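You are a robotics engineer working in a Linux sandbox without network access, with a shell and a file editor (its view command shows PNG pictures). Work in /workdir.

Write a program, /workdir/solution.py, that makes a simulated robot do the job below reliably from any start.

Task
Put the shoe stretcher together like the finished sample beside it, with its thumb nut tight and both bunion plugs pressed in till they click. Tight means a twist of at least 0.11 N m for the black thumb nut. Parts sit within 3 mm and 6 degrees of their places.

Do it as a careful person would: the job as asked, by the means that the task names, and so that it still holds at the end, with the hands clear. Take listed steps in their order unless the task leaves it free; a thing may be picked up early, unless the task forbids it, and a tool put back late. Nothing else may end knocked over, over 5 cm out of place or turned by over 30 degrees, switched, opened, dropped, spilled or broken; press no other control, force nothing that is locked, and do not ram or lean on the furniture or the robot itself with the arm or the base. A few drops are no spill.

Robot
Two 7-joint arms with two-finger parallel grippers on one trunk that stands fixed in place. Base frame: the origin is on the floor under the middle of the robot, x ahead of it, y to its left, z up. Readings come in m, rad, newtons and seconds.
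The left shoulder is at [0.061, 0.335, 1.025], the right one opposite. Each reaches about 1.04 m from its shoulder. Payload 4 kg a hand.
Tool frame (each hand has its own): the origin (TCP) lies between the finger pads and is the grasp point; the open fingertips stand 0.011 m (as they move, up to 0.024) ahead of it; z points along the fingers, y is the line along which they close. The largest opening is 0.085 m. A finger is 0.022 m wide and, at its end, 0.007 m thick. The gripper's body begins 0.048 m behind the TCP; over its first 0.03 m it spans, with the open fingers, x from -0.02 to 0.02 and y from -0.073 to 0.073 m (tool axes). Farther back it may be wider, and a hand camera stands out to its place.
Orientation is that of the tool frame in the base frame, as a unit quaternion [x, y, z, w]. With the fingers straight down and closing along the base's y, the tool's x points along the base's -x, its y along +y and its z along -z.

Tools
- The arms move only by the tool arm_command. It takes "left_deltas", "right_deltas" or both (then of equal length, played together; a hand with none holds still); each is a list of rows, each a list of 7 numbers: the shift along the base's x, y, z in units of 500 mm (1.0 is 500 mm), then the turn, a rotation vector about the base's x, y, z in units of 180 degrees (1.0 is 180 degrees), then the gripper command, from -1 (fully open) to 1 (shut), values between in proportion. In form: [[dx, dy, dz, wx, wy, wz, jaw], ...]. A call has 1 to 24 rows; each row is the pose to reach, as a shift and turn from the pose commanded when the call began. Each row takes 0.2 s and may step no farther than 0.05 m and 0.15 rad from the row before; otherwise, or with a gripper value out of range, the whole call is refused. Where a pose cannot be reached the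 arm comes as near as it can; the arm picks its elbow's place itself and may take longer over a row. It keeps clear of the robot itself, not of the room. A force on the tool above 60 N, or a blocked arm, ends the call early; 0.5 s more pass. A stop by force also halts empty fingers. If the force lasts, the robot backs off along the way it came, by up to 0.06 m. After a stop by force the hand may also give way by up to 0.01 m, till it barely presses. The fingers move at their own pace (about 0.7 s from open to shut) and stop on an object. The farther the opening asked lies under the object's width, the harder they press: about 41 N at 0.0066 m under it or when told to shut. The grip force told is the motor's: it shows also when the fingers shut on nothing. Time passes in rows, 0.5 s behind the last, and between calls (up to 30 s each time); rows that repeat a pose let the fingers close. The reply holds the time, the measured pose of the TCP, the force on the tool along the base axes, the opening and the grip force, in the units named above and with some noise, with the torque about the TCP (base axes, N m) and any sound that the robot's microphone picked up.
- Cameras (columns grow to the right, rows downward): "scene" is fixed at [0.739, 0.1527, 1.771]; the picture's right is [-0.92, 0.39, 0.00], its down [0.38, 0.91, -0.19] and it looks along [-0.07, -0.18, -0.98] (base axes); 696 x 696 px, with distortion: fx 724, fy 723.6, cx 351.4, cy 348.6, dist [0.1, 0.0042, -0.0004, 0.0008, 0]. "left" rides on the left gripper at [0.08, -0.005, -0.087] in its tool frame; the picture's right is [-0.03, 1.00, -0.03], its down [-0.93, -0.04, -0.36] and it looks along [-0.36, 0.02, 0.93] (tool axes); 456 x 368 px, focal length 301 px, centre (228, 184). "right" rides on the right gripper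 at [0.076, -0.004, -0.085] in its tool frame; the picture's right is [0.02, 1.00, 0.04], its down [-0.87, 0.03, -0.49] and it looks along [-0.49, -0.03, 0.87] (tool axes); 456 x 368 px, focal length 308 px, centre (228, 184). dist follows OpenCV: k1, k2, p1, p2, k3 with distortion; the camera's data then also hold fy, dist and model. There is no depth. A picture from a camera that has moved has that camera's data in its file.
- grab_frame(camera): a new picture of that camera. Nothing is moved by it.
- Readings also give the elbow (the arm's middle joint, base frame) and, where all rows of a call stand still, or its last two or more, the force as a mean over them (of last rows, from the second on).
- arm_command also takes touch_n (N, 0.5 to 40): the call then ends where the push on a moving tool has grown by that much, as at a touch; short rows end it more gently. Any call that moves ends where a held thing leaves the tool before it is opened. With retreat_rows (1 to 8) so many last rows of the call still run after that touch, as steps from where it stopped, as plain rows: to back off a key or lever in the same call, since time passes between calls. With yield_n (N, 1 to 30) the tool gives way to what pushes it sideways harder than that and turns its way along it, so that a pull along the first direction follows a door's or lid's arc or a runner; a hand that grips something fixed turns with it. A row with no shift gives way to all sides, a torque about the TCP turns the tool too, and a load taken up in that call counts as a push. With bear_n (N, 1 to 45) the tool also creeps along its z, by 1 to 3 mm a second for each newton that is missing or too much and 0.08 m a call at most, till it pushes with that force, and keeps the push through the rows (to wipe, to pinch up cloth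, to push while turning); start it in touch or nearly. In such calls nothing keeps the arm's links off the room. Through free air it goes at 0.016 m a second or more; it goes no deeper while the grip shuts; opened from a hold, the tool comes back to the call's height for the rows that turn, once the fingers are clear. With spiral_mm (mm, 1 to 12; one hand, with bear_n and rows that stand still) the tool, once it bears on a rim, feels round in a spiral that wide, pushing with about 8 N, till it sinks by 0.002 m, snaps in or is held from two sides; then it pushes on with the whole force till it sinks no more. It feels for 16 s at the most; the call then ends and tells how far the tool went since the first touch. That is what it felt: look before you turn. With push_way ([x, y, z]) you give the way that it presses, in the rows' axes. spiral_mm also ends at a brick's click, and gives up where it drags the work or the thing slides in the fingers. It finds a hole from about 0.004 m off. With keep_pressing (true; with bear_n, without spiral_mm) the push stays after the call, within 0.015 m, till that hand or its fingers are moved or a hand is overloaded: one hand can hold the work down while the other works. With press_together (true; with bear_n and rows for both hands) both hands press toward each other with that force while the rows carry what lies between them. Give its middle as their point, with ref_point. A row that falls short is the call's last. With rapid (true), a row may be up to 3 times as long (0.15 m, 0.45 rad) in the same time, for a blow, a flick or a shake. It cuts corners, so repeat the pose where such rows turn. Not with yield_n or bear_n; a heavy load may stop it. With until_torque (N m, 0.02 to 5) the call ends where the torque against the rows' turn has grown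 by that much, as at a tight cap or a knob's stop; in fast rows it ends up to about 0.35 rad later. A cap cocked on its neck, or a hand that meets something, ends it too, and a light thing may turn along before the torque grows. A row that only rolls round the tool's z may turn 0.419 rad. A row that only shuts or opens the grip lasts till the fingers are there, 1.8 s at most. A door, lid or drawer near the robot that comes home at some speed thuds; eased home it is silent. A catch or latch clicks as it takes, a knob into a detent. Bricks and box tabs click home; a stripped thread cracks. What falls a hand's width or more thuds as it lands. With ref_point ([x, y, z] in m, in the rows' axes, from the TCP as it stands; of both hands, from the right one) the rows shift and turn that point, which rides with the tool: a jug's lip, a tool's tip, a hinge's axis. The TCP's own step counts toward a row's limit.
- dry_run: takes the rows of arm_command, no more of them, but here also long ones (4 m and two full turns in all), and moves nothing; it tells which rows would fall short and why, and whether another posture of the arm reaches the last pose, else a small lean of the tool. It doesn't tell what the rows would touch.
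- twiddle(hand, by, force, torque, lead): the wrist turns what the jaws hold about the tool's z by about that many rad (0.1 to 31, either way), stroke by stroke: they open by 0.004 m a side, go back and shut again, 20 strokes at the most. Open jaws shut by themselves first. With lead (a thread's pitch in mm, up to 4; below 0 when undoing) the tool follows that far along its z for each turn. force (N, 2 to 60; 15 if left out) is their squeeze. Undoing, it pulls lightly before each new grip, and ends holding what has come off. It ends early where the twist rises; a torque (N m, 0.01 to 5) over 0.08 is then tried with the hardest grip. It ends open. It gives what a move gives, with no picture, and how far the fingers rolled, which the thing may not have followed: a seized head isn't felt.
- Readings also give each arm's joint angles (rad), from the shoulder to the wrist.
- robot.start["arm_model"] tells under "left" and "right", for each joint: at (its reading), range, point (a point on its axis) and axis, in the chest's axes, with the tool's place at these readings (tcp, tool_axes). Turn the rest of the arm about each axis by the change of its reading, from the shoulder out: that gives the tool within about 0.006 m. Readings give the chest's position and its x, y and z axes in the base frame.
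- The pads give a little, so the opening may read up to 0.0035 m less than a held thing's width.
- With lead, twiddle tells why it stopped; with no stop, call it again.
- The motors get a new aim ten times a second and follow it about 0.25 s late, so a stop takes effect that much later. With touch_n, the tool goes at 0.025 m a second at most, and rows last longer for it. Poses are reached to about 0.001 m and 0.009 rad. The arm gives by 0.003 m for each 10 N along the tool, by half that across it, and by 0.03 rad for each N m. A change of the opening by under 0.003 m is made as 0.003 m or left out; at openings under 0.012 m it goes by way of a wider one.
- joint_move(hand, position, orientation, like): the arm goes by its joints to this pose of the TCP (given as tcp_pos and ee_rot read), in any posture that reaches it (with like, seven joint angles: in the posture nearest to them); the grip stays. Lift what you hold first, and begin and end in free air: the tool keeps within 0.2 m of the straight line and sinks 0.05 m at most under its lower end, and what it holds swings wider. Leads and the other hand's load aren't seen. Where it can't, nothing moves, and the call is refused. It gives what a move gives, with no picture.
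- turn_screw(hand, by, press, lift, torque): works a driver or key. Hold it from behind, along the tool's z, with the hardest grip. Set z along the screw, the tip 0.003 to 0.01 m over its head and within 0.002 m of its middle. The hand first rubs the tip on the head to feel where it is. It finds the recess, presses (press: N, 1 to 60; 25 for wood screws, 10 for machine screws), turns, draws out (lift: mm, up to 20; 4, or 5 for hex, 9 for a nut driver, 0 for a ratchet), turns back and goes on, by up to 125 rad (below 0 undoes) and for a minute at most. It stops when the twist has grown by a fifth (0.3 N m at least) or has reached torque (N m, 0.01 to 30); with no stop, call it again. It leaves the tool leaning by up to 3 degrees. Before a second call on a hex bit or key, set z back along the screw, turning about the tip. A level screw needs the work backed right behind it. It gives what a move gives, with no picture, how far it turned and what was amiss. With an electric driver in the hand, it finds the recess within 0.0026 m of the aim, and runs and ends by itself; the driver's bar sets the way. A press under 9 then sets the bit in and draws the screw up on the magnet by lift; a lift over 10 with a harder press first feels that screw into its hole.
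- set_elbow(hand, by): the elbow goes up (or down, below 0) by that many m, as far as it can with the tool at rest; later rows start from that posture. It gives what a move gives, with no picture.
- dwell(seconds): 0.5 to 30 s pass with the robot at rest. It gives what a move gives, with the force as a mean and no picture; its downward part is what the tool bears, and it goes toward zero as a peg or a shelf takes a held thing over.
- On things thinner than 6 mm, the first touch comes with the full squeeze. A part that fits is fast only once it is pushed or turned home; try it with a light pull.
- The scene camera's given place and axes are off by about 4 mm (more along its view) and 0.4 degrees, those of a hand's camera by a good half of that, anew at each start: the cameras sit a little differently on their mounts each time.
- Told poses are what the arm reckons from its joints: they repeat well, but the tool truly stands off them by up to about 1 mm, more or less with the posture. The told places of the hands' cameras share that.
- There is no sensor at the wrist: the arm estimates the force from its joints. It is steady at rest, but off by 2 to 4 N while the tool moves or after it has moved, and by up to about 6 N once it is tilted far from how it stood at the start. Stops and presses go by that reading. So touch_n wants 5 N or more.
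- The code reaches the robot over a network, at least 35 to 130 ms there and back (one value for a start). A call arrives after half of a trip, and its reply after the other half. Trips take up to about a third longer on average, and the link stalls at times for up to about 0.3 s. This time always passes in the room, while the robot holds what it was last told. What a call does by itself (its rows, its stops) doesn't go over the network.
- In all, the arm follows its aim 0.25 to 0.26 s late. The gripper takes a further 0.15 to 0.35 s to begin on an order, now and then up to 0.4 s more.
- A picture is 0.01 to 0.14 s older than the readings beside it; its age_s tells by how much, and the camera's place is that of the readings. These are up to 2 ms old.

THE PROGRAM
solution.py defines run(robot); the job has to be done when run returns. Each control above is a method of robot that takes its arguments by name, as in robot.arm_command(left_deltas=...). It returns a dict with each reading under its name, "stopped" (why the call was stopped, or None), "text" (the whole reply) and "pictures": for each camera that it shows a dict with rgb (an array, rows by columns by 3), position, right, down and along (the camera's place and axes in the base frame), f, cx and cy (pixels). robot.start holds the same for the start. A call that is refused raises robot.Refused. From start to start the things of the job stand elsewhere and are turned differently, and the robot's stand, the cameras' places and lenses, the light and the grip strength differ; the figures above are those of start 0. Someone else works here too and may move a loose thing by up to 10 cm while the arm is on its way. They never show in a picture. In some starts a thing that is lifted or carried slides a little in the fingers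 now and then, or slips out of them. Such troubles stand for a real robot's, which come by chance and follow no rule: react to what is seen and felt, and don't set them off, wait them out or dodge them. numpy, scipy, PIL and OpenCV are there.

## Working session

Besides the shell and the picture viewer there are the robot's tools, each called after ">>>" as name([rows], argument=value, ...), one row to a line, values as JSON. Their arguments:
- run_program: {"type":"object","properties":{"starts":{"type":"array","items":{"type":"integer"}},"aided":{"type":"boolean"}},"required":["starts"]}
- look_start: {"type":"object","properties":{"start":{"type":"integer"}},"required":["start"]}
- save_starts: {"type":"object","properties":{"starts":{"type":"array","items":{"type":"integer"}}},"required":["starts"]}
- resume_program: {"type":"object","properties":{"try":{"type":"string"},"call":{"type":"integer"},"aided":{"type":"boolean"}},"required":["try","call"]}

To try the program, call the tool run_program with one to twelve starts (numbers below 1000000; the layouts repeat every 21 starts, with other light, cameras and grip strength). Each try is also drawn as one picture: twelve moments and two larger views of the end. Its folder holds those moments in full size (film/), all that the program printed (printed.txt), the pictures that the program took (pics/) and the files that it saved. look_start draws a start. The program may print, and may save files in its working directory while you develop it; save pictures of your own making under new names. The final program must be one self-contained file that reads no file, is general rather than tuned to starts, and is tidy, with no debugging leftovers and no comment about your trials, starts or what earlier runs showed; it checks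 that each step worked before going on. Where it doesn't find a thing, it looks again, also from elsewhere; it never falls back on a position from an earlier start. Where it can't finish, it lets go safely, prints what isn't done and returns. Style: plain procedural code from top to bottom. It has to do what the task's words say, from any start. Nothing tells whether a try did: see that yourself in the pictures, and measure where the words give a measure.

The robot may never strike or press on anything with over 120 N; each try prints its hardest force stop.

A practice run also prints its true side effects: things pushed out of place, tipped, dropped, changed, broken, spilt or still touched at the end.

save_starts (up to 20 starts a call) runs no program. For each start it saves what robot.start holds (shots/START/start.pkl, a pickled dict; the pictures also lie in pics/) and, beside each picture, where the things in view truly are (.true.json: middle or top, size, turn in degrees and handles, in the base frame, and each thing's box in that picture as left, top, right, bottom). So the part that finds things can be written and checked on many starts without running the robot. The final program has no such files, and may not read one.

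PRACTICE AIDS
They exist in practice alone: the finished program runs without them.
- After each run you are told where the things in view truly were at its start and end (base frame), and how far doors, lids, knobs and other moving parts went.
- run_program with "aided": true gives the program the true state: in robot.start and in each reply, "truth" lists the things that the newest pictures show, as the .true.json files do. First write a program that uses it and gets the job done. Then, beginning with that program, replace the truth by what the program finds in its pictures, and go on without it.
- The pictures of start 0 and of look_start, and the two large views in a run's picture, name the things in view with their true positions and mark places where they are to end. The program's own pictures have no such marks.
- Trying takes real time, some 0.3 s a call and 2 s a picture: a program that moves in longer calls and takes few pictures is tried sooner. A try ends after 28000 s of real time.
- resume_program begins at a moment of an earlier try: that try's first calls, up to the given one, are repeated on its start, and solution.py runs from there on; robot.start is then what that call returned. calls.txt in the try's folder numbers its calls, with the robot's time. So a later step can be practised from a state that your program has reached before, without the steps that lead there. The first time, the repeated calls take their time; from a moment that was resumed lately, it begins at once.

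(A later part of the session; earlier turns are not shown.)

```bash
cd /workdir; cat src/70_work.py
```

```text
# ---------------------------------------------------------------- handling parts

def take(hand, name, grasp):
    """Shuts the hand on a thing where it lies."""
    free_way_for(hand)
    open_wide(hand)
    views = views_round(hand, shift(z=0.035) @ grasp['pose'] @ grasp['T'], 0.03)
    T, share, *_ = fit(covered(views, besides(name)), SHAPE[name], grasp['pose'], [2 * MM] * 3 + [0, 0, 0.03])
    last_share = fit(covered(views[-1:], besides(name)), SHAPE[name], T, [MM, MM, 0, 0, 0, 0], (1.5, 1))[1]
    if min(share, last_share + 0.1) < LEAST_SHARE[name] - 0.08 or apart(T, grasp['pose']) > 5 * MM:
        raise Trouble(f'the {name} has been moved')
    goal = T @ grasp['T']
    grip(hand, grasp['opening'])
    settle(hand, shift(z=(tool(hand) - goal)[2, 3]) @ goal)
    if lower(hand, goal, 8):
        if apart(tool(hand), goal) > 3 * MM:
            raise Trouble(f'something is in the way at the {name}')
        move(hand, shift(z=MM) @ tool(hand))
    hold = inv(tool(hand)) @ T
    if grasp['square'] and name != SPINDLE:
        grip(hand, grasp['width'] + 2 * MM)
    width = grip(hand, max(grasp['width'] - 0.014, 0))
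    if abs(width + 1.5 * MM - grasp['width']) > (4 if grasp['square'] else 9) * MM:
        raise Trouble(f'the fingers missed the {name} and shut to {width / MM:.1f} mm')
    HELD[hand] = name, shift(y=(inv(grasp['T']) - hold)[1, 3]) @ hold
    STATE['last seen'][name] = PLACE.pop(name)
    STATE['taken at'], STATE['first hold'] = tool(hand), HELD[hand][1]


def as_held(hand):
    """The grasp that the hand has of its load, as the only way to carry it."""
    return {hand: [dict(T=inv(HELD[hand][1]), width=float(reading(hand, 'gripper_width')), cost=0)]}


def check_hold(hand, view):
    """Sees how the part really lies in the fingers. One that has slid far in them has to be taken anew."""
    name, hold = HELD[hand]
    view, first = dict(view, cover=view['fingers']), view['tool'] @ STATE['first hold']
    start, pads = view['tool'] @ hold if name in BLOCKS else first, view['tool'] @ shift(z=0.015)
    leeway = [MM, MM, MM, 0.02, 0.03, 0.02] if name in BLOCKS else [MM, MM, 0.5 * MM, 0.01, 0.02, 0.01]
    T, share, *_ = fit([view], SHAPE[name], start, leeway, frame=pads)
    if name in BLOCKS and share < 0.8:
        for x, z, pitch in itertools.product((-4 * MM, 4 * MM), (-2 * MM, 4 * MM, 10 * MM), (-0.3, -0.15, 0, 0.15, 0.3)):
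            slid = pose_change(pads, np.array([x, 0, z, 0, pitch, 0, 0])) @ start
            other, better, *_ = fit([view], SHAPE[name], slid, np.multiply(leeway, [3, 1, 3, 3, 4, 1]),
                                    (10, 7, 5, 3, 2, 1.5, 1, 1), pads)
            if better - 0.1 > share:
                T, share = other, better - 0.1
    firm = share > (0.55 if name in TOES else 0.35) and apart(T @ inv(first) @ pads, pads) < (6 if name in BLOCKS else 2.5) * MM
    if firm or name in BLOCKS:
        HELD[hand] = name, inv(view['tool']) @ T
    if not firm:
        raise Trouble(f'the {name} has slid in the fingers')


def let_go(hand):
    """Opens the fingers a little and draws them up."""
    if hand in HELD:
        name, hold = HELD.pop(hand)
        PLACE[name] = tool(hand) @ hold
    grip(hand, min(reading(hand, 'gripper_width') + 6.5 * MM, FULL_OPENING))
    move(hand, shift(z=0.025) @ tool(hand), 0.005)


def lay_down(hand, pose):
    """Carries the held part to a free spot and sets it down there."""
    goal = pose @ inv(HELD[hand][1])
    travel(hand, goal)
    if lower(hand, shift(z=-3 * MM) @ goal, 6):
        if apart(tool(hand), goal) > 0.012:
            raise Trouble(f'something is in the way under the {HELD[hand][0]}')
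        move(hand, shift(z=0.5 * MM) @ tool(hand))
    let_go(hand)


def aim(hand, grasp, target, views=()):
    """Sees the held part and the spindle in the same pictures, and gives the tool's pose that brings the part to the target."""
    name, views = HELD[hand][0], views or [look(hand)]
    check_hold(hand, views[-1])
    sight_spindle(views, name)
    turned = norm(rotvec(grasp['T'] @ HELD[hand][1])) > 0.08
    if turned and not best_carry(as_held(hand), [shift(z=(LET_GO[name] + 1) * MM) @ PLACE[SPINDLE] @ target], make_relief()):
        raise Trouble(f'the {name} has turned in the fingers')
    return PLACE[SPINDLE] @ target @ inv(HELD[hand][1])


def put_on(hand, grasp, target):
    """Lowers the held part toward that pose on the spindle till it is engaged, and lets it go."""
    name = HELD[hand][0]
    over = shift(z=(MEETS[name] + 4) * MM)
    past_the_stud = shift(y=2.5 * MM * TOES[name][0] if name in TOES else 0) @ over @ target
    check_hold(hand, look(hand))
    goal = aim(hand, grasp, past_the_stud, views_round(hand, PLACE[SPINDLE] @ past_the_stud @ grasp['T'], 0.025))
    travel(hand, goal)
    if lower(hand, goal, 10):
        raise Trouble(f'something is in the way of the {name}')
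    for attempt, (x, y) in enumerate(((0, 0), (0, 0), (1, 0), (-1, 0), (0, 1), (0, -1))):
        goal = aim(hand, grasp, shift(0.7 * MM * x, 0.7 * MM * y) @ target)
        settle(hand, shift(z=-2 * MM) @ over @ goal)
        lower(hand, shift(z=-(12 if name in PLUGS else 3) * MM) @ goal, 12 if name in PLUGS else 7)
        goal = aim(hand, grasp, target)
        miss = ((tool(hand) - goal) @ HELD[hand][1])[:3, 3] / MM
        if miss[2] < ENGAGED[name] + attempt / 4 and norm(miss[:2]) < (1 if name in PLUGS and miss[2] > 6.5 else 2.5):
            let_go(hand)
            return
        move(hand, shift(z=max(MEETS[name] + 4 - miss[2], 3) * MM) @ tool(hand), 0.005)
    raise Trouble(f'the {name} does not go on')


def slide_spindle(name):
    """Moves the spindle over the board to where that part can be worked on."""
    plan = plan_slide(name)
    if not plan:
        raise Trouble(f'there is no room to fit the {name}')
    hand, grasp, poses = plan
    riders = {part: inv(PLACE[SPINDLE]) @ PLACE[part] for part in SEAT if over_seat(part)}
    take(hand, SPINDLE, grasp)
    if poses[1:]:
        height, hold = tool(hand)[2, 3], HELD[hand][1]
        play(hand, [shift(z=height - T[2, 3]) @ T for T in poses[1:] @ inv(hold)], touch_n=14)
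        let_go(hand)
    else:
        move(hand, shift(z=0.02) @ tool(hand), 0.005)
        lay_down(hand, poses[0])
    PLACE.update({part: PLACE[SPINDLE] @ T for part, T in riders.items()})
    STATE['measured'].discard(SPINDLE)


def bring(name):
    """Takes a loose part one step on: onto the spindle if it can be done, else to where it can."""
    inspect(name)
    if name in PLUGS and over_seat(name):
        return
    carry, direct = plan_carry(name) if workable(name) else (None, False)
    if not carry:
        if workable(name) and norm(put(PLACE[SPINDLE], bulk(SPINDLE)) - middle(name, PLACE[name]), axis=1).min() > 0.12:
            raise Trouble(f'the {name} cannot be taken where it lies')
        slide_spindle(name)
        return
    hand, grasp, pose = carry
    target = shift(z=-LET_GO[name] * MM) @ inv(PLACE[SPINDLE]) @ pose
    take(hand, name, grasp)
    move(hand, shift(z=0.02) @ tool(hand), 0.005)
    if direct:
        put_on(hand, grasp, target)
    else:
        lay_down(hand, pose)


def stand_over(name, hands, grasps, relief):
    """The best of those hands and grasps for work on that part; if none reaches it, the spindle is moved."""
    plan = best_carry(dict.fromkeys(hands, grasps), [shift(z=8 * MM) @ PLACE[SPINDLE]], relief)
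    if not plan:
        slide_spindle(name)
        raise Trouble(f'the {name} was out of reach')
    return plan[:2]


def give(hand, force):
    """How far the arm's joints let the tool shift and turn under that force on the fingertips."""
    T = tool(hand)
    joints = np.array([shoulder(hand), reading(hand, 'elbow'), put(T, [0, 0, -WRIST_TO_TCP])])
    turns = np.cross(put(T, [0, 0, 0.02]) - joints, force) / np.array([[1000], [1000], [400]])
    return np.cross(turns, T[:3, 3] - joints).sum(0), turns.sum(0)


def press(hand, force, depth):
    """Pushes straight down, step by step, till something snaps or that force or depth is reached; then eases off."""
    start, rest, pushed, snapped = tool(hand), reading(hand, 'ft_force'), np.zeros(6), False
    for _ in range(30):
        now = tool(hand)
        step, twist = give(hand, -4 * UP)
        goal = at(turn(*twist) @ start, np.r_[start[:2, 3], now[2, 3]] + step)
        pushed += np.r_[(goal - now)[:3, 3], rotvec(goal @ inv(now))]
        reply = play(hand, line_to(hand, goal, 1.5 * MM) + [goal] * 2)
        snapped = 'heard: snap' in reply['text'] or 'heard: click' in reply['text']
        if reply['stopped']:
            return snapped
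        if snapped or (reading(hand, 'ft_force') - rest)[2] > force or (start - tool(hand))[2, 3] > depth:
            break
    now = tool(hand)
    eased = at(turn(*-pushed[3:]) @ now, (2 * now - start)[:3, 3] - pushed[:3])
    play(hand, line_to(hand, eased, 5 * MM) + [eased] * 2)
    return snapped


def press_home(name, error):
    """Presses a part that stands proud down with the shut fingertips; tells whether it clicked."""
    top = (0, 0, 13.7) if name in PLUGS else (0, 0, 49.6) if name == HEEL else (0, 8 * TOES[name][0], 31)
    grasps = upright_grasps(np.add(SEAT[name], top), 0, 0.06 if name in PLUGS else 0.4)
    hand, grasp = stand_over(name, SIDE, grasps, make_relief([name]))
    free_way_for(hand)
    open_wide(hand)
    sight_spindle(views_round(hand, shift(z=error[2, 3] + 0.03) @ PLACE[SPINDLE] @ grasp['T'], 0.03), name)
    goal = shift(z=error[2, 3] + 2 * MM) @ PLACE[SPINDLE] @ grasp['T']
    grip(hand, 0)
    settle(hand, goal)
    snapped = press(hand, 48 if name in PLUGS else 25, error[2, 3] + 6 * MM)
    move(hand, shift(z=0.02) @ goal, 0.006)
    return snapped


def straighten(name, error):
    """Pinches a plug that leans in its hole upright."""
    yaw = np.arctan2(error[1, 2], error[0, 2]) + PI / 2
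    point = np.add(SEAT[name], (0, 0, max(error[2, 3] / MM + 1, 5)))
    grasps = [pinch(point, yaw + half + aside, 0, 15.5, 3 * abs(aside)) for half in (0, PI) for aside in (0, 0.3, -0.3, 0.6, -0.6)]
    plan = best_carry(dict.fromkeys(SIDE, grasps), [PLACE[SPINDLE]], make_relief([name]))
    if plan:
        hand, grasp, _ = plan
        free_way_for(hand)
        open_wide(hand)
        sight_spindle(views_round(hand, shift(z=0.03) @ PLACE[SPINDLE] @ grasp['T'], 0.03), name)
        grip(hand, grasp['width'] + 9 * MM)
        settle(hand, shift(z=0.016) @ PLACE[SPINDLE] @ grasp['T'])
        lower(hand, PLACE[SPINDLE] @ grasp['T'], 6)
        grip(hand, grasp['width'] - 4 * MM)
        let_go(hand)


def refresh(*names):
    """Makes sure of the places of the spindle and of those parts."""
    find(SPINDLE, *names)
    need(SPINDLE, *names)
    if SPINDLE not in STATE['measured']:
        inspect(SPINDLE)


def fit_part(name):
    """Does what is next to get a part onto its seat; tells whether it sits there."""
    if not over_seat(name):
        refresh(name)
        bring(name)
    if not over_seat(name):
        return False
    error, room = off_seat(name), (1.5 if name in PLUGS else LET_GO[NUT] + 1.5 if name == NUT else 2.3) * MM
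    if name in PLUGS and over_seat(name) and error[2, 3] > room:
        if tilt(error) > 0.055:
            straighten(name, error)
            error = off_seat(name)
        if over_seat(name) and tilt(error) < 0.09:
            clicked = press_home(name, error)
            print(f'The {name} has {"clicked home" if clicked else "not clicked"}.')
            error, room = off_seat(name), room + MM * clicked
    elif name in BLOCKS and over_seat(name) and room < error[2, 3] < 0.016:
        press_home(name, error)
        error = off_seat(name)
    if sits(name, error, room):
        set_built(STATE['built'] + [name])
        return True
    if over_seat(name) and name not in PLUGS:
        bring(name)
    return False


def sits(name, error, room):
    angle = 0 if name == NUT else tilt(error) if name in PLUGS else norm(rotvec(error))
    return norm(error[:2, 3]) < 2.5 * MM and error[2, 3] < room and angle < 0.1


def try_twist(hand):
    """Grips the nut and turns it on in small steps; tells whether it stood up to twice the twist that is asked."""
    play(hand, [tool(hand) @ turn(z=0.02 * k) for k in (1, 2, 3)])
    rest = reading(hand, 'ft_torque')[2]
    grip(hand, 0)
    for _ in range(18):
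        play(hand, [tool(hand) @ turn(z=0.01 * k) for k in (1, 2)])
        twist = reading(hand, 'ft_torque')[2] - rest
        if twist > 2 * TIGHT:
            print(f'The {NUT} stands a twist of {twist:.2f} N m.')
            return True
    return False


def tighten_nut():
    """Runs the nut down and tightens it, while the other hand keeps the spindle from turning along."""
    if NUT not in STATE['built'] and not fit_part(NUT):
        return False
    refresh()
    hand, helper = nut_and_knob_hands()
    cage = plan_cage()
    if not workable(NUT):
        slide_spindle(NUT)
        return False
    grasp = stand_over(NUT, [hand], upright_grasps(SEAT[NUT] + 2 * UP, 24.7), None)[1]
    proud = max(off_seat(NUT)[2, 3], 0)
    set_built(STATE['built'] + [NUT])
    free_way_for(helper)
    open_wide(helper)
    sight_spindle(views_round(helper, shift(z=0.05) @ PLACE[SPINDLE] @ cage[1]['T'], 0.03), NUT)
    grip(helper, cage[1]['width'] + 0.012)
    move(helper, shift(z=0.05) @ PLACE[SPINDLE] @ cage[1]['T'])
    if lower(helper, PLACE[SPINDLE] @ cage[1]['T'], 8):
        raise Trouble('something is in the way at the knob')
    grip(helper, cage[1]['width'] + 1.5 * MM)
    open_wide(hand)
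    sight_spindle(views_round(hand, shift(z=proud + 0.03) @ PLACE[SPINDLE] @ grasp['T'], 0.025), NUT)
    goal = shift(z=proud) @ PLACE[SPINDLE] @ grasp['T']
    grip(hand, grasp['width'] + 0.011)
    settle(hand, shift(z=0.015) @ goal)
    if lower(hand, goal, 8):
        raise Trouble('something is in the way at the nut')
    for _ in range(4):
        if 'stopped' in call('twiddle', hand=hand, by=31, lead=1.0, torque=0.3)['text']:
            break
    tight = try_twist(hand)
    let_go(hand)
    let_go(helper)
    error = off_seat(NUT)
    set_built(STATE['built'] + [NUT])
    return tight and sits(NUT, error, 2.3 * MM)


# ---------------------------------------------------------------- the job

def set_aside(hand):
    """Lays the held part on a free spot, if it can on its usual face."""
    name, hold = HELD[hand]
    origin = STATE['taken at'] @ hold
    carry = plan_stopover(name, usual_face(name), origin, as_held(hand)) or plan_stopover(name, origin, origin, as_held(hand))
    lay_down(hand, carry[2] if carry else origin)


def clear_hands():
    """Sets down what the hands still hold, and takes them out of the work."""
    for hand in sorted(SIDE, key=lambda hand: -tool(hand)[2, 3]):
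        for attempt in range(3):
            try:
                if hand in HELD and HELD[hand][0] != SPINDLE:
                    if attempt == 0:
                        set_aside(hand)
                    else:
                        lower(hand, shift(z=PLACE[BOARD][2, 3] - tool(hand)[2, 3]) @ tool(hand), 6)
                if hand in HELD or reading(hand, 'finger_force') > 5:
                    let_go(hand)
                park(hand)
                break
            except Trouble as trouble:
                print(f'clearing the {hand} hand: {trouble}')


def do_step(step):
    """Works at one step of the job till it is done; tells whether it is."""
    for _ in range(12):
        try:
            if step == 'survey':
                size_up()
                return True
            if tighten_nut() if step == 'tightening' else fit_part(step):
                return True
        except Trouble as trouble:
            print(f'{step}: {trouble}')
            clear_hands()
    return False


def run(robot):
    STATE.update({'robot': robot, 'readings': dict(robot.start), 'opening': dict.fromkeys(SIDE, FULL_OPENING), 'mount': {},
                  'told mount': {}, 'built': [], 'measured': set(), 'tumbled': set(), 'last seen': {}, 'not at': {}})
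    HELD.clear()
    steps = ['survey', *TOES, HEEL, BRIDGE, NUT, 'tightening', *PLUGS]
    while steps and do_step(steps[0]):
        steps.pop(0)
    clear_hands()
    print('Not done: ' + ', '.join(steps) if steps else 'The shoe stretcher is put together.')
```

```bash
cd /workdir; cat src/40_arm.py src/50_plan.py
```

```text
# ---------------------------------------------------------------- the arms

def call(control, **arguments):
    """Runs one of the robot's controls and keeps its readings."""
    robot = STATE['robot']
    try:
        reply = getattr(robot, control)(**arguments)
    except robot.Refused as refusal:
        raise Trouble(f'the robot refused {control}: {refusal}')
    STATE['readings'].update(reply)
    for hand in list(HELD):
        if 'left the tool' in str(reply.get('stopped')) or reading(hand, 'gripper_width') < STATE['opening'][hand] + 2 * MM:
            name, hold = HELD.pop(hand)
            STATE['last seen'][name] = tool(hand) @ hold
            PLACE[name] = STATE['last seen'][name]
            if not over_seat(name):
                del PLACE[name]
            STATE['tumbled'].add(name)
            raise Trouble(f'the {name} has slipped out of the {hand} hand')
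    return reply


def reading(hand, what):
    return np.array(STATE['readings'][f'{hand}_{what}'])


def tool(hand):
    T = shift(*reading(hand, 'tcp_pos'))
    T[:3, :3] = Rotation.from_quat(reading(hand, 'ee_rot')).as_matrix()
    return T


def shoulder(hand):
    return np.array([0.06, 0.33 * SIDE[hand], 1.025])


def posture(hand, T):
    """The arm's stretch and its wrist's bend and roll at tool poses, with the elbow up and outward."""
    x, y, z, tcp = (T[..., :3, k] for k in range(4))
    wrist = tcp - WRIST_TO_TCP * z - shoulder(hand)
    stretch, way = norm(wrist, axis=-1, keepdims=True), unit(wrist)
    along = np.minimum((UPPER_ARM ** 2 - FOREARM ** 2 + stretch ** 2) / (2 * stretch), UPPER_ARM)
    outward = 0.825 * unit(UP - way * way[..., 2:]) + 0.565 * SIDE[hand] * unit(np.cross(UP, way))
    forearm = unit(wrist - along * way - np.sqrt(UPPER_ARM ** 2 - along ** 2) * outward)
    hinge = np.cross(z, forearm)
    return (stretch[..., 0], np.arctan2(norm(hinge, axis=-1), np.sum(forearm * z, -1)),
            SIDE[hand] * np.arctan2(np.sum(hinge * x, -1), np.sum(hinge * y, -1)))


def strain(hand, T, limit=1.0):
    """How near the arm is to its limits at tool poses; endless where it cannot reach them."""
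    stretch, bend, roll = posture(hand, T)
    use = np.abs([(stretch - 0.53) / 0.184, (bend - 1.18) / 0.75, roll / 2.65])
    return np.where(use.max(0) < limit, np.sum(use ** 6, 0), np.inf)


def lean_and_yaw(T):
    lean = between(-UP, T[:3, 2])
    return lean, heading(turn(*-lean) @ T @ DOWN)


def play(hand, poses, **options):
    """One call of arm_command through these poses."""
    now = tool(hand)
    jaw = float(np.clip(1 - 2 * STATE['opening'][hand] / FULL_OPENING, -1, 1))
    rows = [np.r_[(T[:3, 3] - now[:3, 3]) / 0.5, rotvec(T @ inv(now)) / PI, jaw].tolist() for T in poses]
    return call('arm_command', **{hand + '_deltas': rows}, **options)


def line_to(hand, goal, step, split=1):
    """Poses on the straight line to the goal, turning the way round that the wrist allows."""
    now = tool(hand)
    (lean, yaw), (end_lean, end_yaw) = lean_and_yaw(now), lean_and_yaw(goal)
    spin = wrap(end_yaw - yaw)
    if abs(spin) > 0.5:
        wanted = -SIDE[hand] * (posture(hand, goal)[2] - reading(hand, 'joint angles')[6])
        spin = wanted + wrap(spin - wanted)
    count = split * (int(max(apart(goal, now) / step, (abs(spin) + norm(end_lean - lean)) / 0.13)) + 1)
    return [shift(*(now[:3, 3] + t * (goal - now)[:3, 3])) @ turn(*(lean + t * (end_lean - lean)))
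            @ turn(z=yaw + t * spin) @ DOWN for t in np.arange(1, count + 1) / count]


def follow(hand, poses):
    """Moves through free air; raises Trouble where the tool does not get there."""
    for first in range(0, len(poses), 23):
        rows = poses[first:first + 23]
        reply = play(hand, rows + rows[-1:])
        if reply['stopped']:
            raise Trouble(f'the {hand} arm was stopped: {reply["stopped"]}')
        if apart(tool(hand), rows[-1]) > 0.012 or norm(rotvec(rows[-1] @ inv(tool(hand)))) > 0.06:
            raise Trouble(f'the {hand} arm fell short')


def move(hand, goal, step=0.03):
    follow(hand, line_to(hand, goal, step))


def lower(hand, goal, force):
    """Moves slowly to the goal or to a touch; tells whether it touched."""
    rest = reading(hand, 'ft_force')[2]
    while True:
        poses = line_to(hand, goal, 4 * MM if apart(tool(hand), goal) > 0.04 else 2 * MM)
        stopped = play(hand, poses[:24], touch_n=force)['stopped']
        if stopped or len(poses) <= 24:
            return bool(stopped) or reading(hand, 'ft_force')[2] - rest > force


def settle(hand, goal):
    """Moves to a nearby pose and takes up what is left of the error."""
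    for _ in range(4):
        move(hand, goal, 0.01)
        if apart(tool(hand), goal) < 0.3 * MM and norm(rotvec(goal @ inv(tool(hand)))) < 0.005:
            break


def grip(hand, opening):
    """Drives the fingers to that opening and gives the opening at which they came to rest."""
    STATE['opening'][hand] = opening
    for _ in range(4):
        before = reading(hand, 'gripper_width')
        play(hand, [tool(hand)] * 3)
        width = float(reading(hand, 'gripper_width'))
        if abs(width - opening) < 3.5 * MM or abs(width - before) < MM:
            break
    return width


def calibrate(hand):
    """Finds where the hand's camera really sits, by the open fingers that it sees."""
    pictures = STATE['robot'].start['pictures'][hand], call('grab_frame', camera=hand)['pictures'][hand]
    told = inv(tool(hand)) @ told_camera(pictures[1])
    views, fingers = [make_view(picture, told) for picture in pictures], finger_shape(reading(hand, 'gripper_width'))
    starts = [shift(*point) for point in itertools.product(np.arange(-6, 7, 3) * MM, repeat=3)]
    error, share, _ = best_fit(views, fingers, starts, [3 * MM] * 3 + [0.003] * 3, (6, 4, 2, 1, 1), told)
    STATE['mount'][hand] = inv(error) @ told if share > 0.5 else told
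    STATE['told mount'][hand] = told


def look(hand):
    """A new view from a hand's camera."""
    picture = call('grab_frame', camera=hand)['pictures'][hand]
    T = told_camera(picture) @ inv(STATE['told mount'][hand])
    width = reading(hand, 'gripper_width')
    fingers = moved(finger_shape(width) + knuckle_shape(width), T)
    load = moved(SHAPE[HELD[hand][0]], T @ HELD[hand][1]) if hand in HELD else []
    return dict(make_view(picture, T @ STATE['mount'][hand]), tool=T, fingers=fingers, cover=fingers + load)



# ---------------------------------------------------------------- keeping clear of things

RELIEF_CORNER, RELIEF_CELLS = np.array([0.3, -0.75]), (1500, 800)     # a cell is a millimetre wide
BERTH = 8 * MM


def make_relief(without=()):
    """Two maps of the heights on the table: a close one for the fingers, one with a berth for all else."""
    unknown = 0 if SAMPLE in PLACE else 0.08
    heights = np.full(RELIEF_CELLS, ground(np.zeros(3)) + unknown, np.float32)
    beyond = [solid(prism(np.add(rounded(*half, 1), centre), 0, 100), 1) for half, centre in
              (((700, 100), (0, 360)), ((100, 150), (-560, 150)), ((100, 150), (560, 150)))]
    for piece in shapes_of(set(PLACE) - set(without)) + moved(beyond, PLACE[BOARD]):
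        if 'planes' in piece:
            cells = (piece['v'][:, :2] - RELIEF_CORNER) / MM
            low, high = np.maximum(cells.min(0).astype(int), 0), np.maximum(cells.max(0).astype(int) + 2, 0)
            window = heights[low[1]:high[1], low[0]:high[0]]
            if window.size:
                under = np.zeros(window.shape, np.float32)
                paint(under, cells - low)
                rows, columns = np.nonzero(under)
                roof = piece['planes'][piece['planes'][:, 2] > 0.3]
                tops = -(((np.c_[columns, rows] + low) * MM + RELIEF_CORNER) @ roof[:, :2].T + roof[:, 3]) / roof[:, 2]
                window[rows, columns] = np.maximum(window[rows, columns], tops.min(1))
    return np.array([cv2.dilate(heights, np.ones((3, 3))), cv2.dilate(heights, np.ones((15, 15))) + BERTH])


def heights_under(relief, layer, points):
    cells = np.clip((points[..., 1::-1] - RELIEF_CORNER[::-1]) / MM + 0.5, 0, np.subtract(RELIEF_CELLS, 1)).astype(int)
    return relief[layer, cells[..., 0], cells[..., 1]]


def fill(boxes, gap):
    """Points that fill boxes, which are given in mm by their ranges in x, y and z."""
    return MM * np.array([point for box in boxes for point in itertools.product(
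        *(np.linspace(low, high, int(abs(high - low) / gap) + 2) for low, high in box))])


@functools.lru_cache(None)
def hand_points(width, opening):
    """Points of a hand that shuts from an opening onto a width (mm), and the map that each one goes by."""
    tip, half = tip_lead(width * MM) / MM, opening / 2
    pad = [((-x, x), (width / 2, half + 6.6), (tip - back, tip - front))
           for x, back, front in ((11, 37, 4.5), (9.5, 2, 1.4), (6.3, 1, 0))]
    finger = fill(pad + [((-7.5, 7.5), (half + 10, half + 13.5), (tip - 44, tip - 6))], 4)
    wide = half / 4 + 65
    body = fill([((-14, 14), (-half - 30, half + 30), (tip - 60, tip - 48)), ((-20, 20), (-wide, wide), (-85, -60)),
                 ((-38, 38), (-38, 38), (-340, -90)), ((-57, 100), (-28, 28), (-120, -83)),
                 ((-40, 75), (-55, 55), (-160, -138))], 15)
    return np.vstack([finger, finger * [1, -1, 1], body]), np.repeat([0, 1], [2 * len(finger), len(body)])


def bulk(name):
    """Points all over a thing."""
    v = corners(name)
    points, hull = fill([zip(v.min(0) / MM, v.max(0) / MM)], 10), ConvexHull(v).equations
    return np.vstack([v, points[np.max(points @ hull[:, :3].T + hull[:, 3], 1) < MM]])


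def safe_levels(hand, poses, relief, opening=0.0):
    """For each pose, the height from which the hand, also opened that far, and its load are well clear of everything."""
    width = float(reading(hand, 'gripper_width'))
    points = hand_points(round(width / MM), round(max(width, opening) / MM))[0]
    if hand in HELD:
        points = np.vstack([points, put(HELD[hand][1], bulk(HELD[hand][0]))])
    return np.array([T[2, 3] + 6 * MM + np.max(heights_under(relief, 1, put(T, points)) - put(T, points)[:, 2]) for T in poses])


def travel(hand, goal):
    """Goes to the goal, or as near over it as is safe. A load is carried low; an empty hand passes over everything."""
    now, relief = tool(hand), make_relief()
    goal = shift(z=max(safe_levels(hand, [goal], relief)[0] - goal[2, 3], 0)) @ goal
    path = [now] + line_to(hand, goal, 0.02 if hand in HELD else 0.035, 4)
    levels = maximum_filter1d(safe_levels(hand, path, relief), 13)[::4]
    if (hand not in HELD or SPINDLE not in PLACE) and norm((goal - now)[:2, 3]) > 0.1:
        levels = np.maximum(levels, PLACE[BOARD][2, 3] + 0.11)
    rows = np.arange(len(levels))
    levels = np.max(levels - 0.012 * np.abs(rows - rows[:, None]), 1)
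    path = [shift(z=max(level - T[2, 3], 0)) @ T for T, level in zip(path[::4], levels)]
    if apart(path[0], now) > 2 * MM:
        move(hand, path[0], 0.02)
    follow(hand, path[1:])
    if apart(path[-1], goal) > 2 * MM:
        move(hand, goal, 0.012)


# ---------------------------------------------------------------- choosing grasps

def pinch(point, yaw, pitch, width, cost, roll=0.0):
    """A grasp from above whose pads reach down to that point (mm)."""
    T = shift(*np.multiply(point, STATE['size'] * MM)) @ shift(z=(4.9 + width / 2 * abs(roll)) * MM) @ turn(z=yaw) @ DOWN
    width *= STATE['size'] * MM
    T = T @ turn(y=pitch) @ turn(x=roll) @ shift(6 * MM * np.sign(pitch), 0, 4.9 * MM - tip_lead(width))
    return dict(T=T, width=width + abs(roll) * 0.012, cost=cost + abs(pitch) + 8 * abs(roll), square=roll == 0)


def plug_grasps():
    """Grasps of a plug's head from all round."""
    size = STATE['size'] * MM
    # The tool's pitch from the dome, and how far the head's middle is from the pad's middle line and from its tip (mm).
    holds = [(0, 0, 3.5), (0.4, 3, 3), (2.35, 0, 3.5), (-2.35, 0, 3.5), (2.35, -4, 6), (2.35, 4, 6), (-2.35, -4, 6), (-2.35, 4, 6)]
    for lean, offset, side in itertools.product((0.42, 0.34, 0.26, 0, -0.35), (6, 4, 2, 0, -6), (1, -1)):
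        depth = 4.87 + (7.75 * size / MM - 5.8 - 6.1 * abs(np.sin(lean)) - offset * np.sin(lean)) / np.cos(lean)
        holds += [(side * (PI / 2 - lean), side * offset, depth)] * int(depth > 2.9)
    grasps = []
    for pitch, offset, depth in holds:
        T = shift(z=4.5 * size) @ DOWN @ turn(y=pitch) @ shift(offset * MM, 0, depth * MM - tip_lead(15 * size))
        grasps.append(dict(T=T, width=15.5 * size, cost=1 - 0.15 * depth, square=True))
    return grasps


def turning_grasps(centre, widths, yaws):
    """Slanting grasps from four sides, with which a block can be turned from one face onto another."""
    grasps = [(k, pinch((0, 0, -7), yaw, 0.8, widths[k % 2], 1)) for k, yaw in itertools.product(range(4), yaws)]
    return [dict(grasp, T=shift(*np.multiply(centre, STATE['size'] * MM)) @ turn(x=k * PI / 2) @ grasp['T']) for k, grasp in grasps]


def rough_grasps(name):
    """Grasps from above that take a thing just as it lies."""
    grasps, T = [], PLACE[name]
    for yaw, (offset, pitch) in itertools.product(np.arange(24) * PI / 12, ((0, 0), (6, 0), (-6, 0), (0, 0.6), (0, -0.6), (0, -1))):
        frame = inv(T) @ shift(*middle(name, T)) @ turn(z=yaw) @ DOWN @ turn(y=pitch)
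        across = put(inv(frame), corners(name))[:, 1]
        width = np.ptp(across)
        if width < 0.066:
            grasps.append(dict(T=frame @ shift(offset * MM, across.min() + width / 2, (6 - 3 * abs(pitch)) * MM - tip_lead(width)),
                               width=width, cost=abs(offset) / 6 + 3 * abs(pitch) + 100 * width, square=False))
    return grasps


def grasps_of(name):
    """Ways to take a thing: the tool's pose in its frame, its width there, a cost, and whether the hold is square."""
    halves, pitches, each = (0, PI), (0, 0.3, -0.3, 0.55, -0.55), itertools.product
    if name in TOES:
        return [pinch((x, 10 * TOES[name][0], z), yaw, pitch, 37, abs(x + 8) / 25 + z / 40, roll)
                for (x, z), yaw, pitch, roll in each(((-8, 6), (-8, 15), (-28, 8), (10, 5), (6, 11)), halves, pitches,
                                                     (0, 0.25, -0.25, 0.45, -0.45))
                ] + turning_grasps((-46, 6 * TOES[name][0], 18), (34.5, 40), (0,))
    if name == HEEL:
        return [pinch(point, yaw + across, pitch, width, cost) for (point, across, width, cost), yaw, pitch in
                each((((8, 0, 25), 0, 51.5, 0), ((0, 0, 33), PI / 2, 47.6, 0.6)), halves, pitches)
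                ] + turning_grasps((4, 0, 28), (51.5, 49.6), halves)
    if name == BRIDGE:
        return [pinch((0, 0, 1.5), yaw + across, pitch, width, cost) for (across, width, cost), yaw, pitch in
                each(((PI / 2, 24.4, 0), (0, 44, 0.3)), halves, pitches + (0.8, -0.8))]
    if name == NUT:
        return [pinch((0, 0, z), 0, pitch, 24.7, z / 5) for z, pitch in each((2, 5), pitches + (0.8, -0.8))]
    if name == SPINDLE:
        return [pinch((x, 0, 10), yaw, pitch, 7, 0) for x, yaw, pitch in each((-48, -70), halves, pitches)]
    return plug_grasps()


def grasp_costs(hand, poses, grasps, relief=None, spare=4 * MM):
    """What each grasp (columns) costs with the thing at each pose (rows); endless where the hand cannot go.

    With a relief, the hand must be clear of it with that much opening to spare.
    """
    tools = np.reshape(poses, (-1, 1, 4, 4)) @ np.reshape([grasp['T'] for grasp in grasps], (-1, 4, 4))
    costs = strain(hand, tools) + [grasp['cost'] for grasp in grasps] + np.where(tools[..., 2, 2] > -0.2, np.inf, 0)
    if relief is not None:
        for row, column in np.argwhere(np.isfinite(costs)):
            width = grasps[column]['width']
            points, layers = hand_points(round(width / MM), round((width + spare) / MM))
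            points = put(tools[row, column], points)
            if np.any(points[:, 2] < heights_under(relief, layers, points) + 0.3 * MM):
                costs[row, column] = np.inf
    return costs


def symmetries(name):
    count = 24 if name in PLUGS + (NUT,) else 2 if name == BRIDGE else 1
    return np.array([turn(z=a) for a in np.arange(count) * 2 * PI / count])


def ways_to_take(hand, name, grasps):
    """Those of the grasps that are open to the hand where the thing lies, each with its pose and the opening to come with."""
    T, relief = PLACE[name], make_relief([name])
    hover = put(T, SHAPE[name][0]['v'])[:, 2].min() - heights_under(relief, 0, middle(name, T))
    relief += hover if abs(hover) < 4 * MM else 0
    poses, ways = T @ symmetries(name), {}
    for spare, extra in ((7 * MM, 1.2), (12 * MM, 0.4), (18 * MM, 0)):
        costs = grasp_costs(hand, poses, grasps, relief, spare + 2 * MM) + extra
        for k, cost in enumerate(costs.min(0)):
            if cost < ways.get(k, {'cost': np.inf})['cost']:
                ways[k] = dict(grasps[k], pose=poses[costs[:, k].argmin()], opening=grasps[k]['width'] + spare, cost=cost)
    return list(ways.values())


def seats(name):
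    """The poses on the spindle in which a part may be let go."""
    return shift(z=LET_GO[name] * MM) @ seat(name) @ symmetries(name)


def best_carry(ways, poses, relief, spare=4 * MM):
    """The cheapest (hand, grasp, pose) that brings a thing to one of the poses, or None."""
    best, least = None, np.inf
    for hand, grasps in ways.items():
        costs = grasp_costs(hand, poses, grasps, relief, spare)
        if costs.min(initial=np.inf) < least:
            row, column = np.unravel_index(costs.argmin(), costs.shape)
            best, least = (hand, grasps[column], poses[row]), costs.min()
    return best


def least_costs(ways, poses):
    """For each pose of a thing, the cost of the cheapest of these grasps, by the arms' reach alone."""
    return np.min([grasp_costs(hand, poses, grasps).min(1, initial=np.inf) for hand, grasps in ways.items()], 0)


def square(grasps):
    return [grasp for grasp in grasps if grasp['square']]


def ways_to_seat(hand, name):
    """The grasps with which the hand could put the part on the spindle."""
    grasps = square(grasps_of(name))
    costs = grasp_costs(hand, PLACE[SPINDLE] @ seats(name), grasps, make_relief([name])).min(0)
    return [dict(grasp, cost=cost) for grasp, cost in zip(grasps, costs) if np.isfinite(cost)]


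def footprint(points, margin):
    """Points that cover the ground under these, and a margin round it."""
    hull = ConvexHull(points[:, :2]).equations
    cover = grid(0.3, 0.3, 6 * MM).reshape(-1, 3)
    return cover[np.max(cover[:, :2] @ hull[:, :2].T + hull[:, 2], 1) < margin]


def on_board(points, border):
    return np.all(np.abs(put(inv(PLACE[BOARD]), points))[:, :2] < corners(BOARD).max(0)[:2] - border)


def is_free(points, relief):
    return heights_under(relief, 1, points).max() < PLACE[BOARD][2, 3] + BERTH + 2 * MM


def usual_face(name):
    return turn(y=PI / 2 if name in PLUGS else 0)


def off_the_ground(ways, poses):
    """Those of the grasps that keep the hand above z = 0 with the thing at one of the poses."""
    def lowest(grasp):
        points = hand_points(round(grasp['width'] / MM), round(grasp['width'] / MM) + 4)[0]
        return max(put(T @ grasp['T'], points)[:, 2].min() for T in poses)
    return {hand: [grasp for grasp in grasps if lowest(grasp) > 0.3 * MM] for hand, grasps in ways.items()}


def plan_stopover(name, face, near, ways, onward=None):
    """(hand, grasp, pose) that lays a part, turned so, on a free spot of the board where an onward grasp can take it."""
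    lying = resting(name, face)
    relief, under = make_relief([name]), footprint(put(lying, corners(name)), 10 * MM)
    spots = np.array([PLACE[BOARD] @ shift(*point) for point in grid(0.33, 0.13, 0.025).reshape(-1, 3)])
    spots = (spots[:, None] @ [turn(z=a) for a in np.arange(12) * PI / 6]).reshape(-1, 4, 4)
    border, rolls = 0.025 if name in PLUGS else 0, symmetries(name)[::12]
    poses = [T @ lying @ roll for T in spots if on_board(put(T, under), border) and is_free(put(T, under), relief) for roll in rolls]
    costs = least_costs(off_the_ground(ways, shift(z=2 * MM) @ lying @ rolls), poses) + [4 * apart(T, near) for T in poses]
    if onward:
        costs += least_costs(off_the_ground(onward, lying @ rolls), poses).reshape(-1, len(rolls)).min(1).repeat(len(rolls))
    for k in np.argsort(costs)[:min(np.isfinite(costs).sum(), 600)]:
        carry = best_carry(ways, [shift(z=2 * MM) @ poses[k]], relief)
        if carry and (not onward or best_carry(onward, poses[k] @ rolls, relief, 24 * MM)):
            return carry[:2] + (poses[k],)
    return None


def plan_carry(name):
    """The next carry (hand, grasp, pose) that brings a loose part nearer to its seat, or None, and whether it ends there."""
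    now, onward = PLACE[name], {hand: ways_to_seat(hand, name) for hand in SIDE}
    ways = {hand: ways_to_take(hand, name, grasps_of(name)) for hand in SIDE}
    direct = best_carry({hand: square(ways[hand]) for hand in SIDE}, PLACE[SPINDLE] @ seats(name), make_relief([name]))
    if direct:
        return direct, True
    usual, any_way = usual_face(name), dict.fromkeys(SIDE, square(grasps_of(name)))
    useful = off_the_ground(any_way, resting(name, usual) @ symmetries(name)[::12])
    carry = plan_stopover(name, usual, now, ways, onward)
    if abs(tilt(now) - tilt(usual)) > 0.3:
        carry = carry or plan_stopover(name, usual, now, ways, useful)
        if name in BLOCKS:
            carry = carry or plan_stopover(name, turn(y=PI / 2 if name == HEEL else -PI / 2), now, ways, useful)
    if not carry:
        ways = {hand: ways_to_take(hand, name, rough_grasps(name)) for hand in SIDE}
        for further in (onward, useful, any_way):
            carry = carry or plan_stopover(name, now, now, ways, further)
    return carry, False


def upright_grasps(point, width, lean=0.0):
    """Poses of a hand that stands straight over a point of the spindle, or leans that far, with its fingertips there."""
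    return [pinch(np.subtract(point, 6 * np.sign(pitch) * (turn(z=yaw) @ DOWN)[:3, 0]), yaw, pitch, width, 2 * abs(np.sign(pitch)))
            for yaw, pitch in itertools.product(np.arange(12) * PI / 6, {0, lean, -lean})]


def knob_grasps():
    """Poses of a hand that stands round the knob and leans away from the nut."""
    width = 38.2 * STATE['size'] * MM
    knob = shift(*np.multiply(KNOB, STATE['size'] * MM))
    return [dict(T=knob @ turn(x=roll) @ turn(y=-lean) @ turn(z=yaw) @ DOWN @ shift(z=8 * MM - tip_lead(width)),
                 width=width, cost=4 * abs(roll) + 2 * abs(lean - 0.5))
            for roll, lean, yaw in itertools.product((0, 0.2, -0.2), (0.3, 0.5, 0.7), (0, PI))]


def nut_and_knob_hands():
    return ('right', 'left') if PLACE[SPINDLE][1, 0] < 0 else ('left', 'right')


def plan_cage():
    """(hand, grasp, pose) with which the knob is held while the nut is turned."""
    return best_carry({nut_and_knob_hands()[1]: knob_grasps()}, [PLACE[SPINDLE]], make_relief([SPINDLE]), 0.014)


def reach_costs(name, poses, relief):
    """For each pose of the spindle, how hard it is to reach that part's seat; endless where the seat is not over bare board."""
    level = [grasp for grasp in square(grasps_of(name)) if grasp['T'][2, 2] < -0.8]
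    if name in PLUGS:
        costs = least_costs(dict.fromkeys(SIDE, upright_grasps(SEAT[name] + 30 * UP, 0)), poses)
    elif name == NUT:
        hand, helper = nut_and_knob_hands()
        costs = least_costs({hand: upright_grasps(SEAT[NUT] + 15 * UP, 25)}, poses) + least_costs({helper: knob_grasps()}, poses)
    else:
        costs = least_costs(dict.fromkeys(SIDE, level), poses @ seat(name))
    under = footprint(corners(name), 4 * MM)
    bare = [on_board(home[None, :3, 3], 6 * MM) and heights_under(relief, 0, put(home, under)).max() < home[2, 3] + 3 * MM
            for home in poses @ seat(name)]
    return np.where(bare, costs, np.inf)


def workable(name):
    """Whether that part can be put on, pressed home or tightened with the spindle where it lies."""
    return (np.isfinite(reach_costs(name, PLACE[SPINDLE][None], make_relief([name, SPINDLE]))[0])
            and (name in STATE['built'] or any(ways_to_seat(hand, name) for hand in SIDE)) and (name != NUT or bool(plan_cage())))


def places_for_spindle(name, ways, relief):
    """Ways to shift the spindle and swing it about its knob, each as a row of poses, the most promising for that part first."""
    pivot, steps = shift(KNOB[0] * STATE['size'] * MM), np.arange(-11, 12)
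    offsets = 2.2 * MM * steps * np.abs(steps)
    moves = np.array(list(itertools.product(offsets[3:-3], offsets, (0, 0.1, -0.1, 0.2, -0.2, 0.33, -0.33, 0.5, -0.5))))
    poses = np.array([shift(x, y) @ PLACE[SPINDLE] @ pivot @ turn(z=a) @ inv(pivot) for x, y, a in moves])
    costs = least_costs(ways, poses) + norm(moves * [4, 4, 1], axis=1) + reach_costs(name, poses, relief)
    costs += np.where(norm(poses[:, :3, 3] - PLACE[SPINDLE][:3, 3], axis=1) < 0.015, np.inf, 0)
    costs += sum(np.minimum(reach_costs(part, poses, relief), 3) for part in SEAT if part not in STATE['built'])
    finished, outline = footprint(corners(SAMPLE), 7 * MM)[::3], ConvexHull(corners(SAMPLE)[:, :2]).equations
    costs += [8 * np.mean(np.abs(heights_under(relief, 1, put(T, finished)) - BERTH - PLACE[BOARD][2, 3]) > 3 * MM) for T in poses]
    for part in set(PLACE) & set(SEAT):
        points = inv(poses) @ PLACE[part] @ np.insert(corners(part)[::5], 3, 1, 1).T
        gaps = (outline @ points[:, [0, 1, 3]]).max(1).min(1)
        costs += (6 if part == name else 1.5) * np.exp(-np.maximum(gaps, 0) / 0.02)
    now = PLACE[SPINDLE] @ pivot
    for k in np.argsort(costs)[:np.isfinite(costs).sum()]:
        if on_board((poses[k] @ pivot)[None, :3, 3], 5 * MM) or not moves[k, :2].any():
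            yield costs[k], [shift(x, y) @ now @ turn(z=a) @ inv(pivot) for x, y, a in np.linspace(0, 1, 21)[:, None] * moves[k]]


def plan_slide(name):
    """(hand, grasp, poses) that get the spindle to where that part, and if possible all the rest, can be worked on.

    It is slid through these poses. Only a bare spindle that is hemmed in is lifted; then there is a single pose.
    """
    now, relief = PLACE[SPINDLE], make_relief([SPINDLE])
    ways = {hand: ways_to_take(hand, SPINDLE, grasps_of(SPINDLE)) for hand in SIDE}
    body = np.vstack([np.linspace(a, b, int(norm(b - a) / (5 * MM)) + 1, endpoint=False)
                      for piece in SHAPE[SPINDLE] for a, b in zip(piece['a'], piece['b'])])
    lift, worth_sliding = None, np.inf
    for cost, stages in places_for_spindle(name, ways, relief):
        if cost > worth_sliding:
            break
        overlap = [np.max(heights_under(relief, 0, put(T, body)) - put(T, body)[:, 2]) for T in stages]
        plan = None
        if max(overlap) < max(overlap[0], 3 * MM) + MM:
            for hand, grasps in ways.items():
                worst = grasp_costs(hand, stages[::2], grasps, relief).max(0)
                plan = (hand, grasps[worst.argmin()], stages) if np.isfinite(worst).any() else plan
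        carry = not (plan or lift or STATE['built']) and overlap[-1] < 3 * MM and best_carry(ways, stages[-1:], relief)
        PLACE[SPINDLE] = stages[-1]
        works = (plan or carry) and workable(name)
        PLACE[SPINDLE] = now
        if works and plan:
            return plan
        if works:
            lift, worth_sliding = carry[:2] + (stages[-1:],), cost + 3
    return lift
```

```bash
cd /workdir; sed -n 385,440p runs/028_start147011/calls.txt | cut -c1-330; ls runs/028_start147011/pics | grep png | sed -n 100,160p | tr '\n' ' '
```

```text
385 879.6 s arm_command
386 881.1 s arm_command
387 885.3 s arm_command
388 886.5 s arm_command
389 888.7 s arm_command
390 890.4 s arm_command
391 890.5 s grab_frame
392 894.8 s arm_command
393 894.9 s grab_frame
394 900.6 s arm_command
395 903.6 s arm_command
396 903.8 s grab_frame
397 910.7 s arm_command
398 910.8 s grab_frame
399 914.9 s arm_command
400 916.1 s arm_command
401 916.2 s grab_frame
402 917.8 s arm_command
403 917.9 s grab_frame
404 919.4 s arm_command
405 919.5 s grab_frame
406 929.4 s arm_command
407 930.6 s arm_command
408 930.8 s grab_frame
409 932.1 s arm_command
410 932.2 s grab_frame
411 933.4 s arm_command
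412 933.5 s grab_frame
413 935.6 s arm_command
414 936.6 s arm_command
415 937.7 s arm_command
416 938.7 s arm_command
417 939.7 s arm_command
418 944.2 s arm_command
419 946.1 s arm_command
420 951.6 s arm_command
421 952.8 s arm_command
422 952.9 s grab_frame
423 955.2 s arm_command
424 959.0 s arm_command
425 960.2 s arm_command
426 960.3 s grab_frame
427 961.9 s arm_command
428 962.0 s grab_frame
429 963.3 s arm_command
430 963.4 s grab_frame
431 973.4 s arm_command
432 974.6 s arm_command
433 974.7 s grab_frame
434 976.0 s arm_command
435 976.1 s grab_frame
436 977.3 s arm_command
437 977.4 s grab_frame
438 979.5 s arm_command
439 980.5 s arm_command
440 981.6 s arm_command
351_right.png 353_right.png 355_right.png 357_right.png 360_right.png 367_right.png 372_right.png 374_right.png 376_right.png 379_scene.png 381_right.png 384_right.png 386_right.png 391_left.png 393_left.png 395_left.png 401_right.png 403_right.png 405_right.png 434_right.png 436_right.png 439_right.png 441_scene.png 444_right.png 446_right.png 448_right.png 451_right.png 453_right.png 455_right.png 465_scene.png 469_right.png 471_right.png 473_right.png 476_right.png 478_right.png 480_right.png 490_scene.png 494_right.png 496_right.png 498_right.png 501_right.png 503_right.png 505_right.png 515_scene.png 519_right.png 521_right.png 523_right.png 526_right.png 528_right.png 530_right.png 540_scene.png 544_right.png 546_right.png 548_right.png 551_right.png 553_right.png 555_right.png 565_scene.png 569_right.png 571_right.png 573_right.png 
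```

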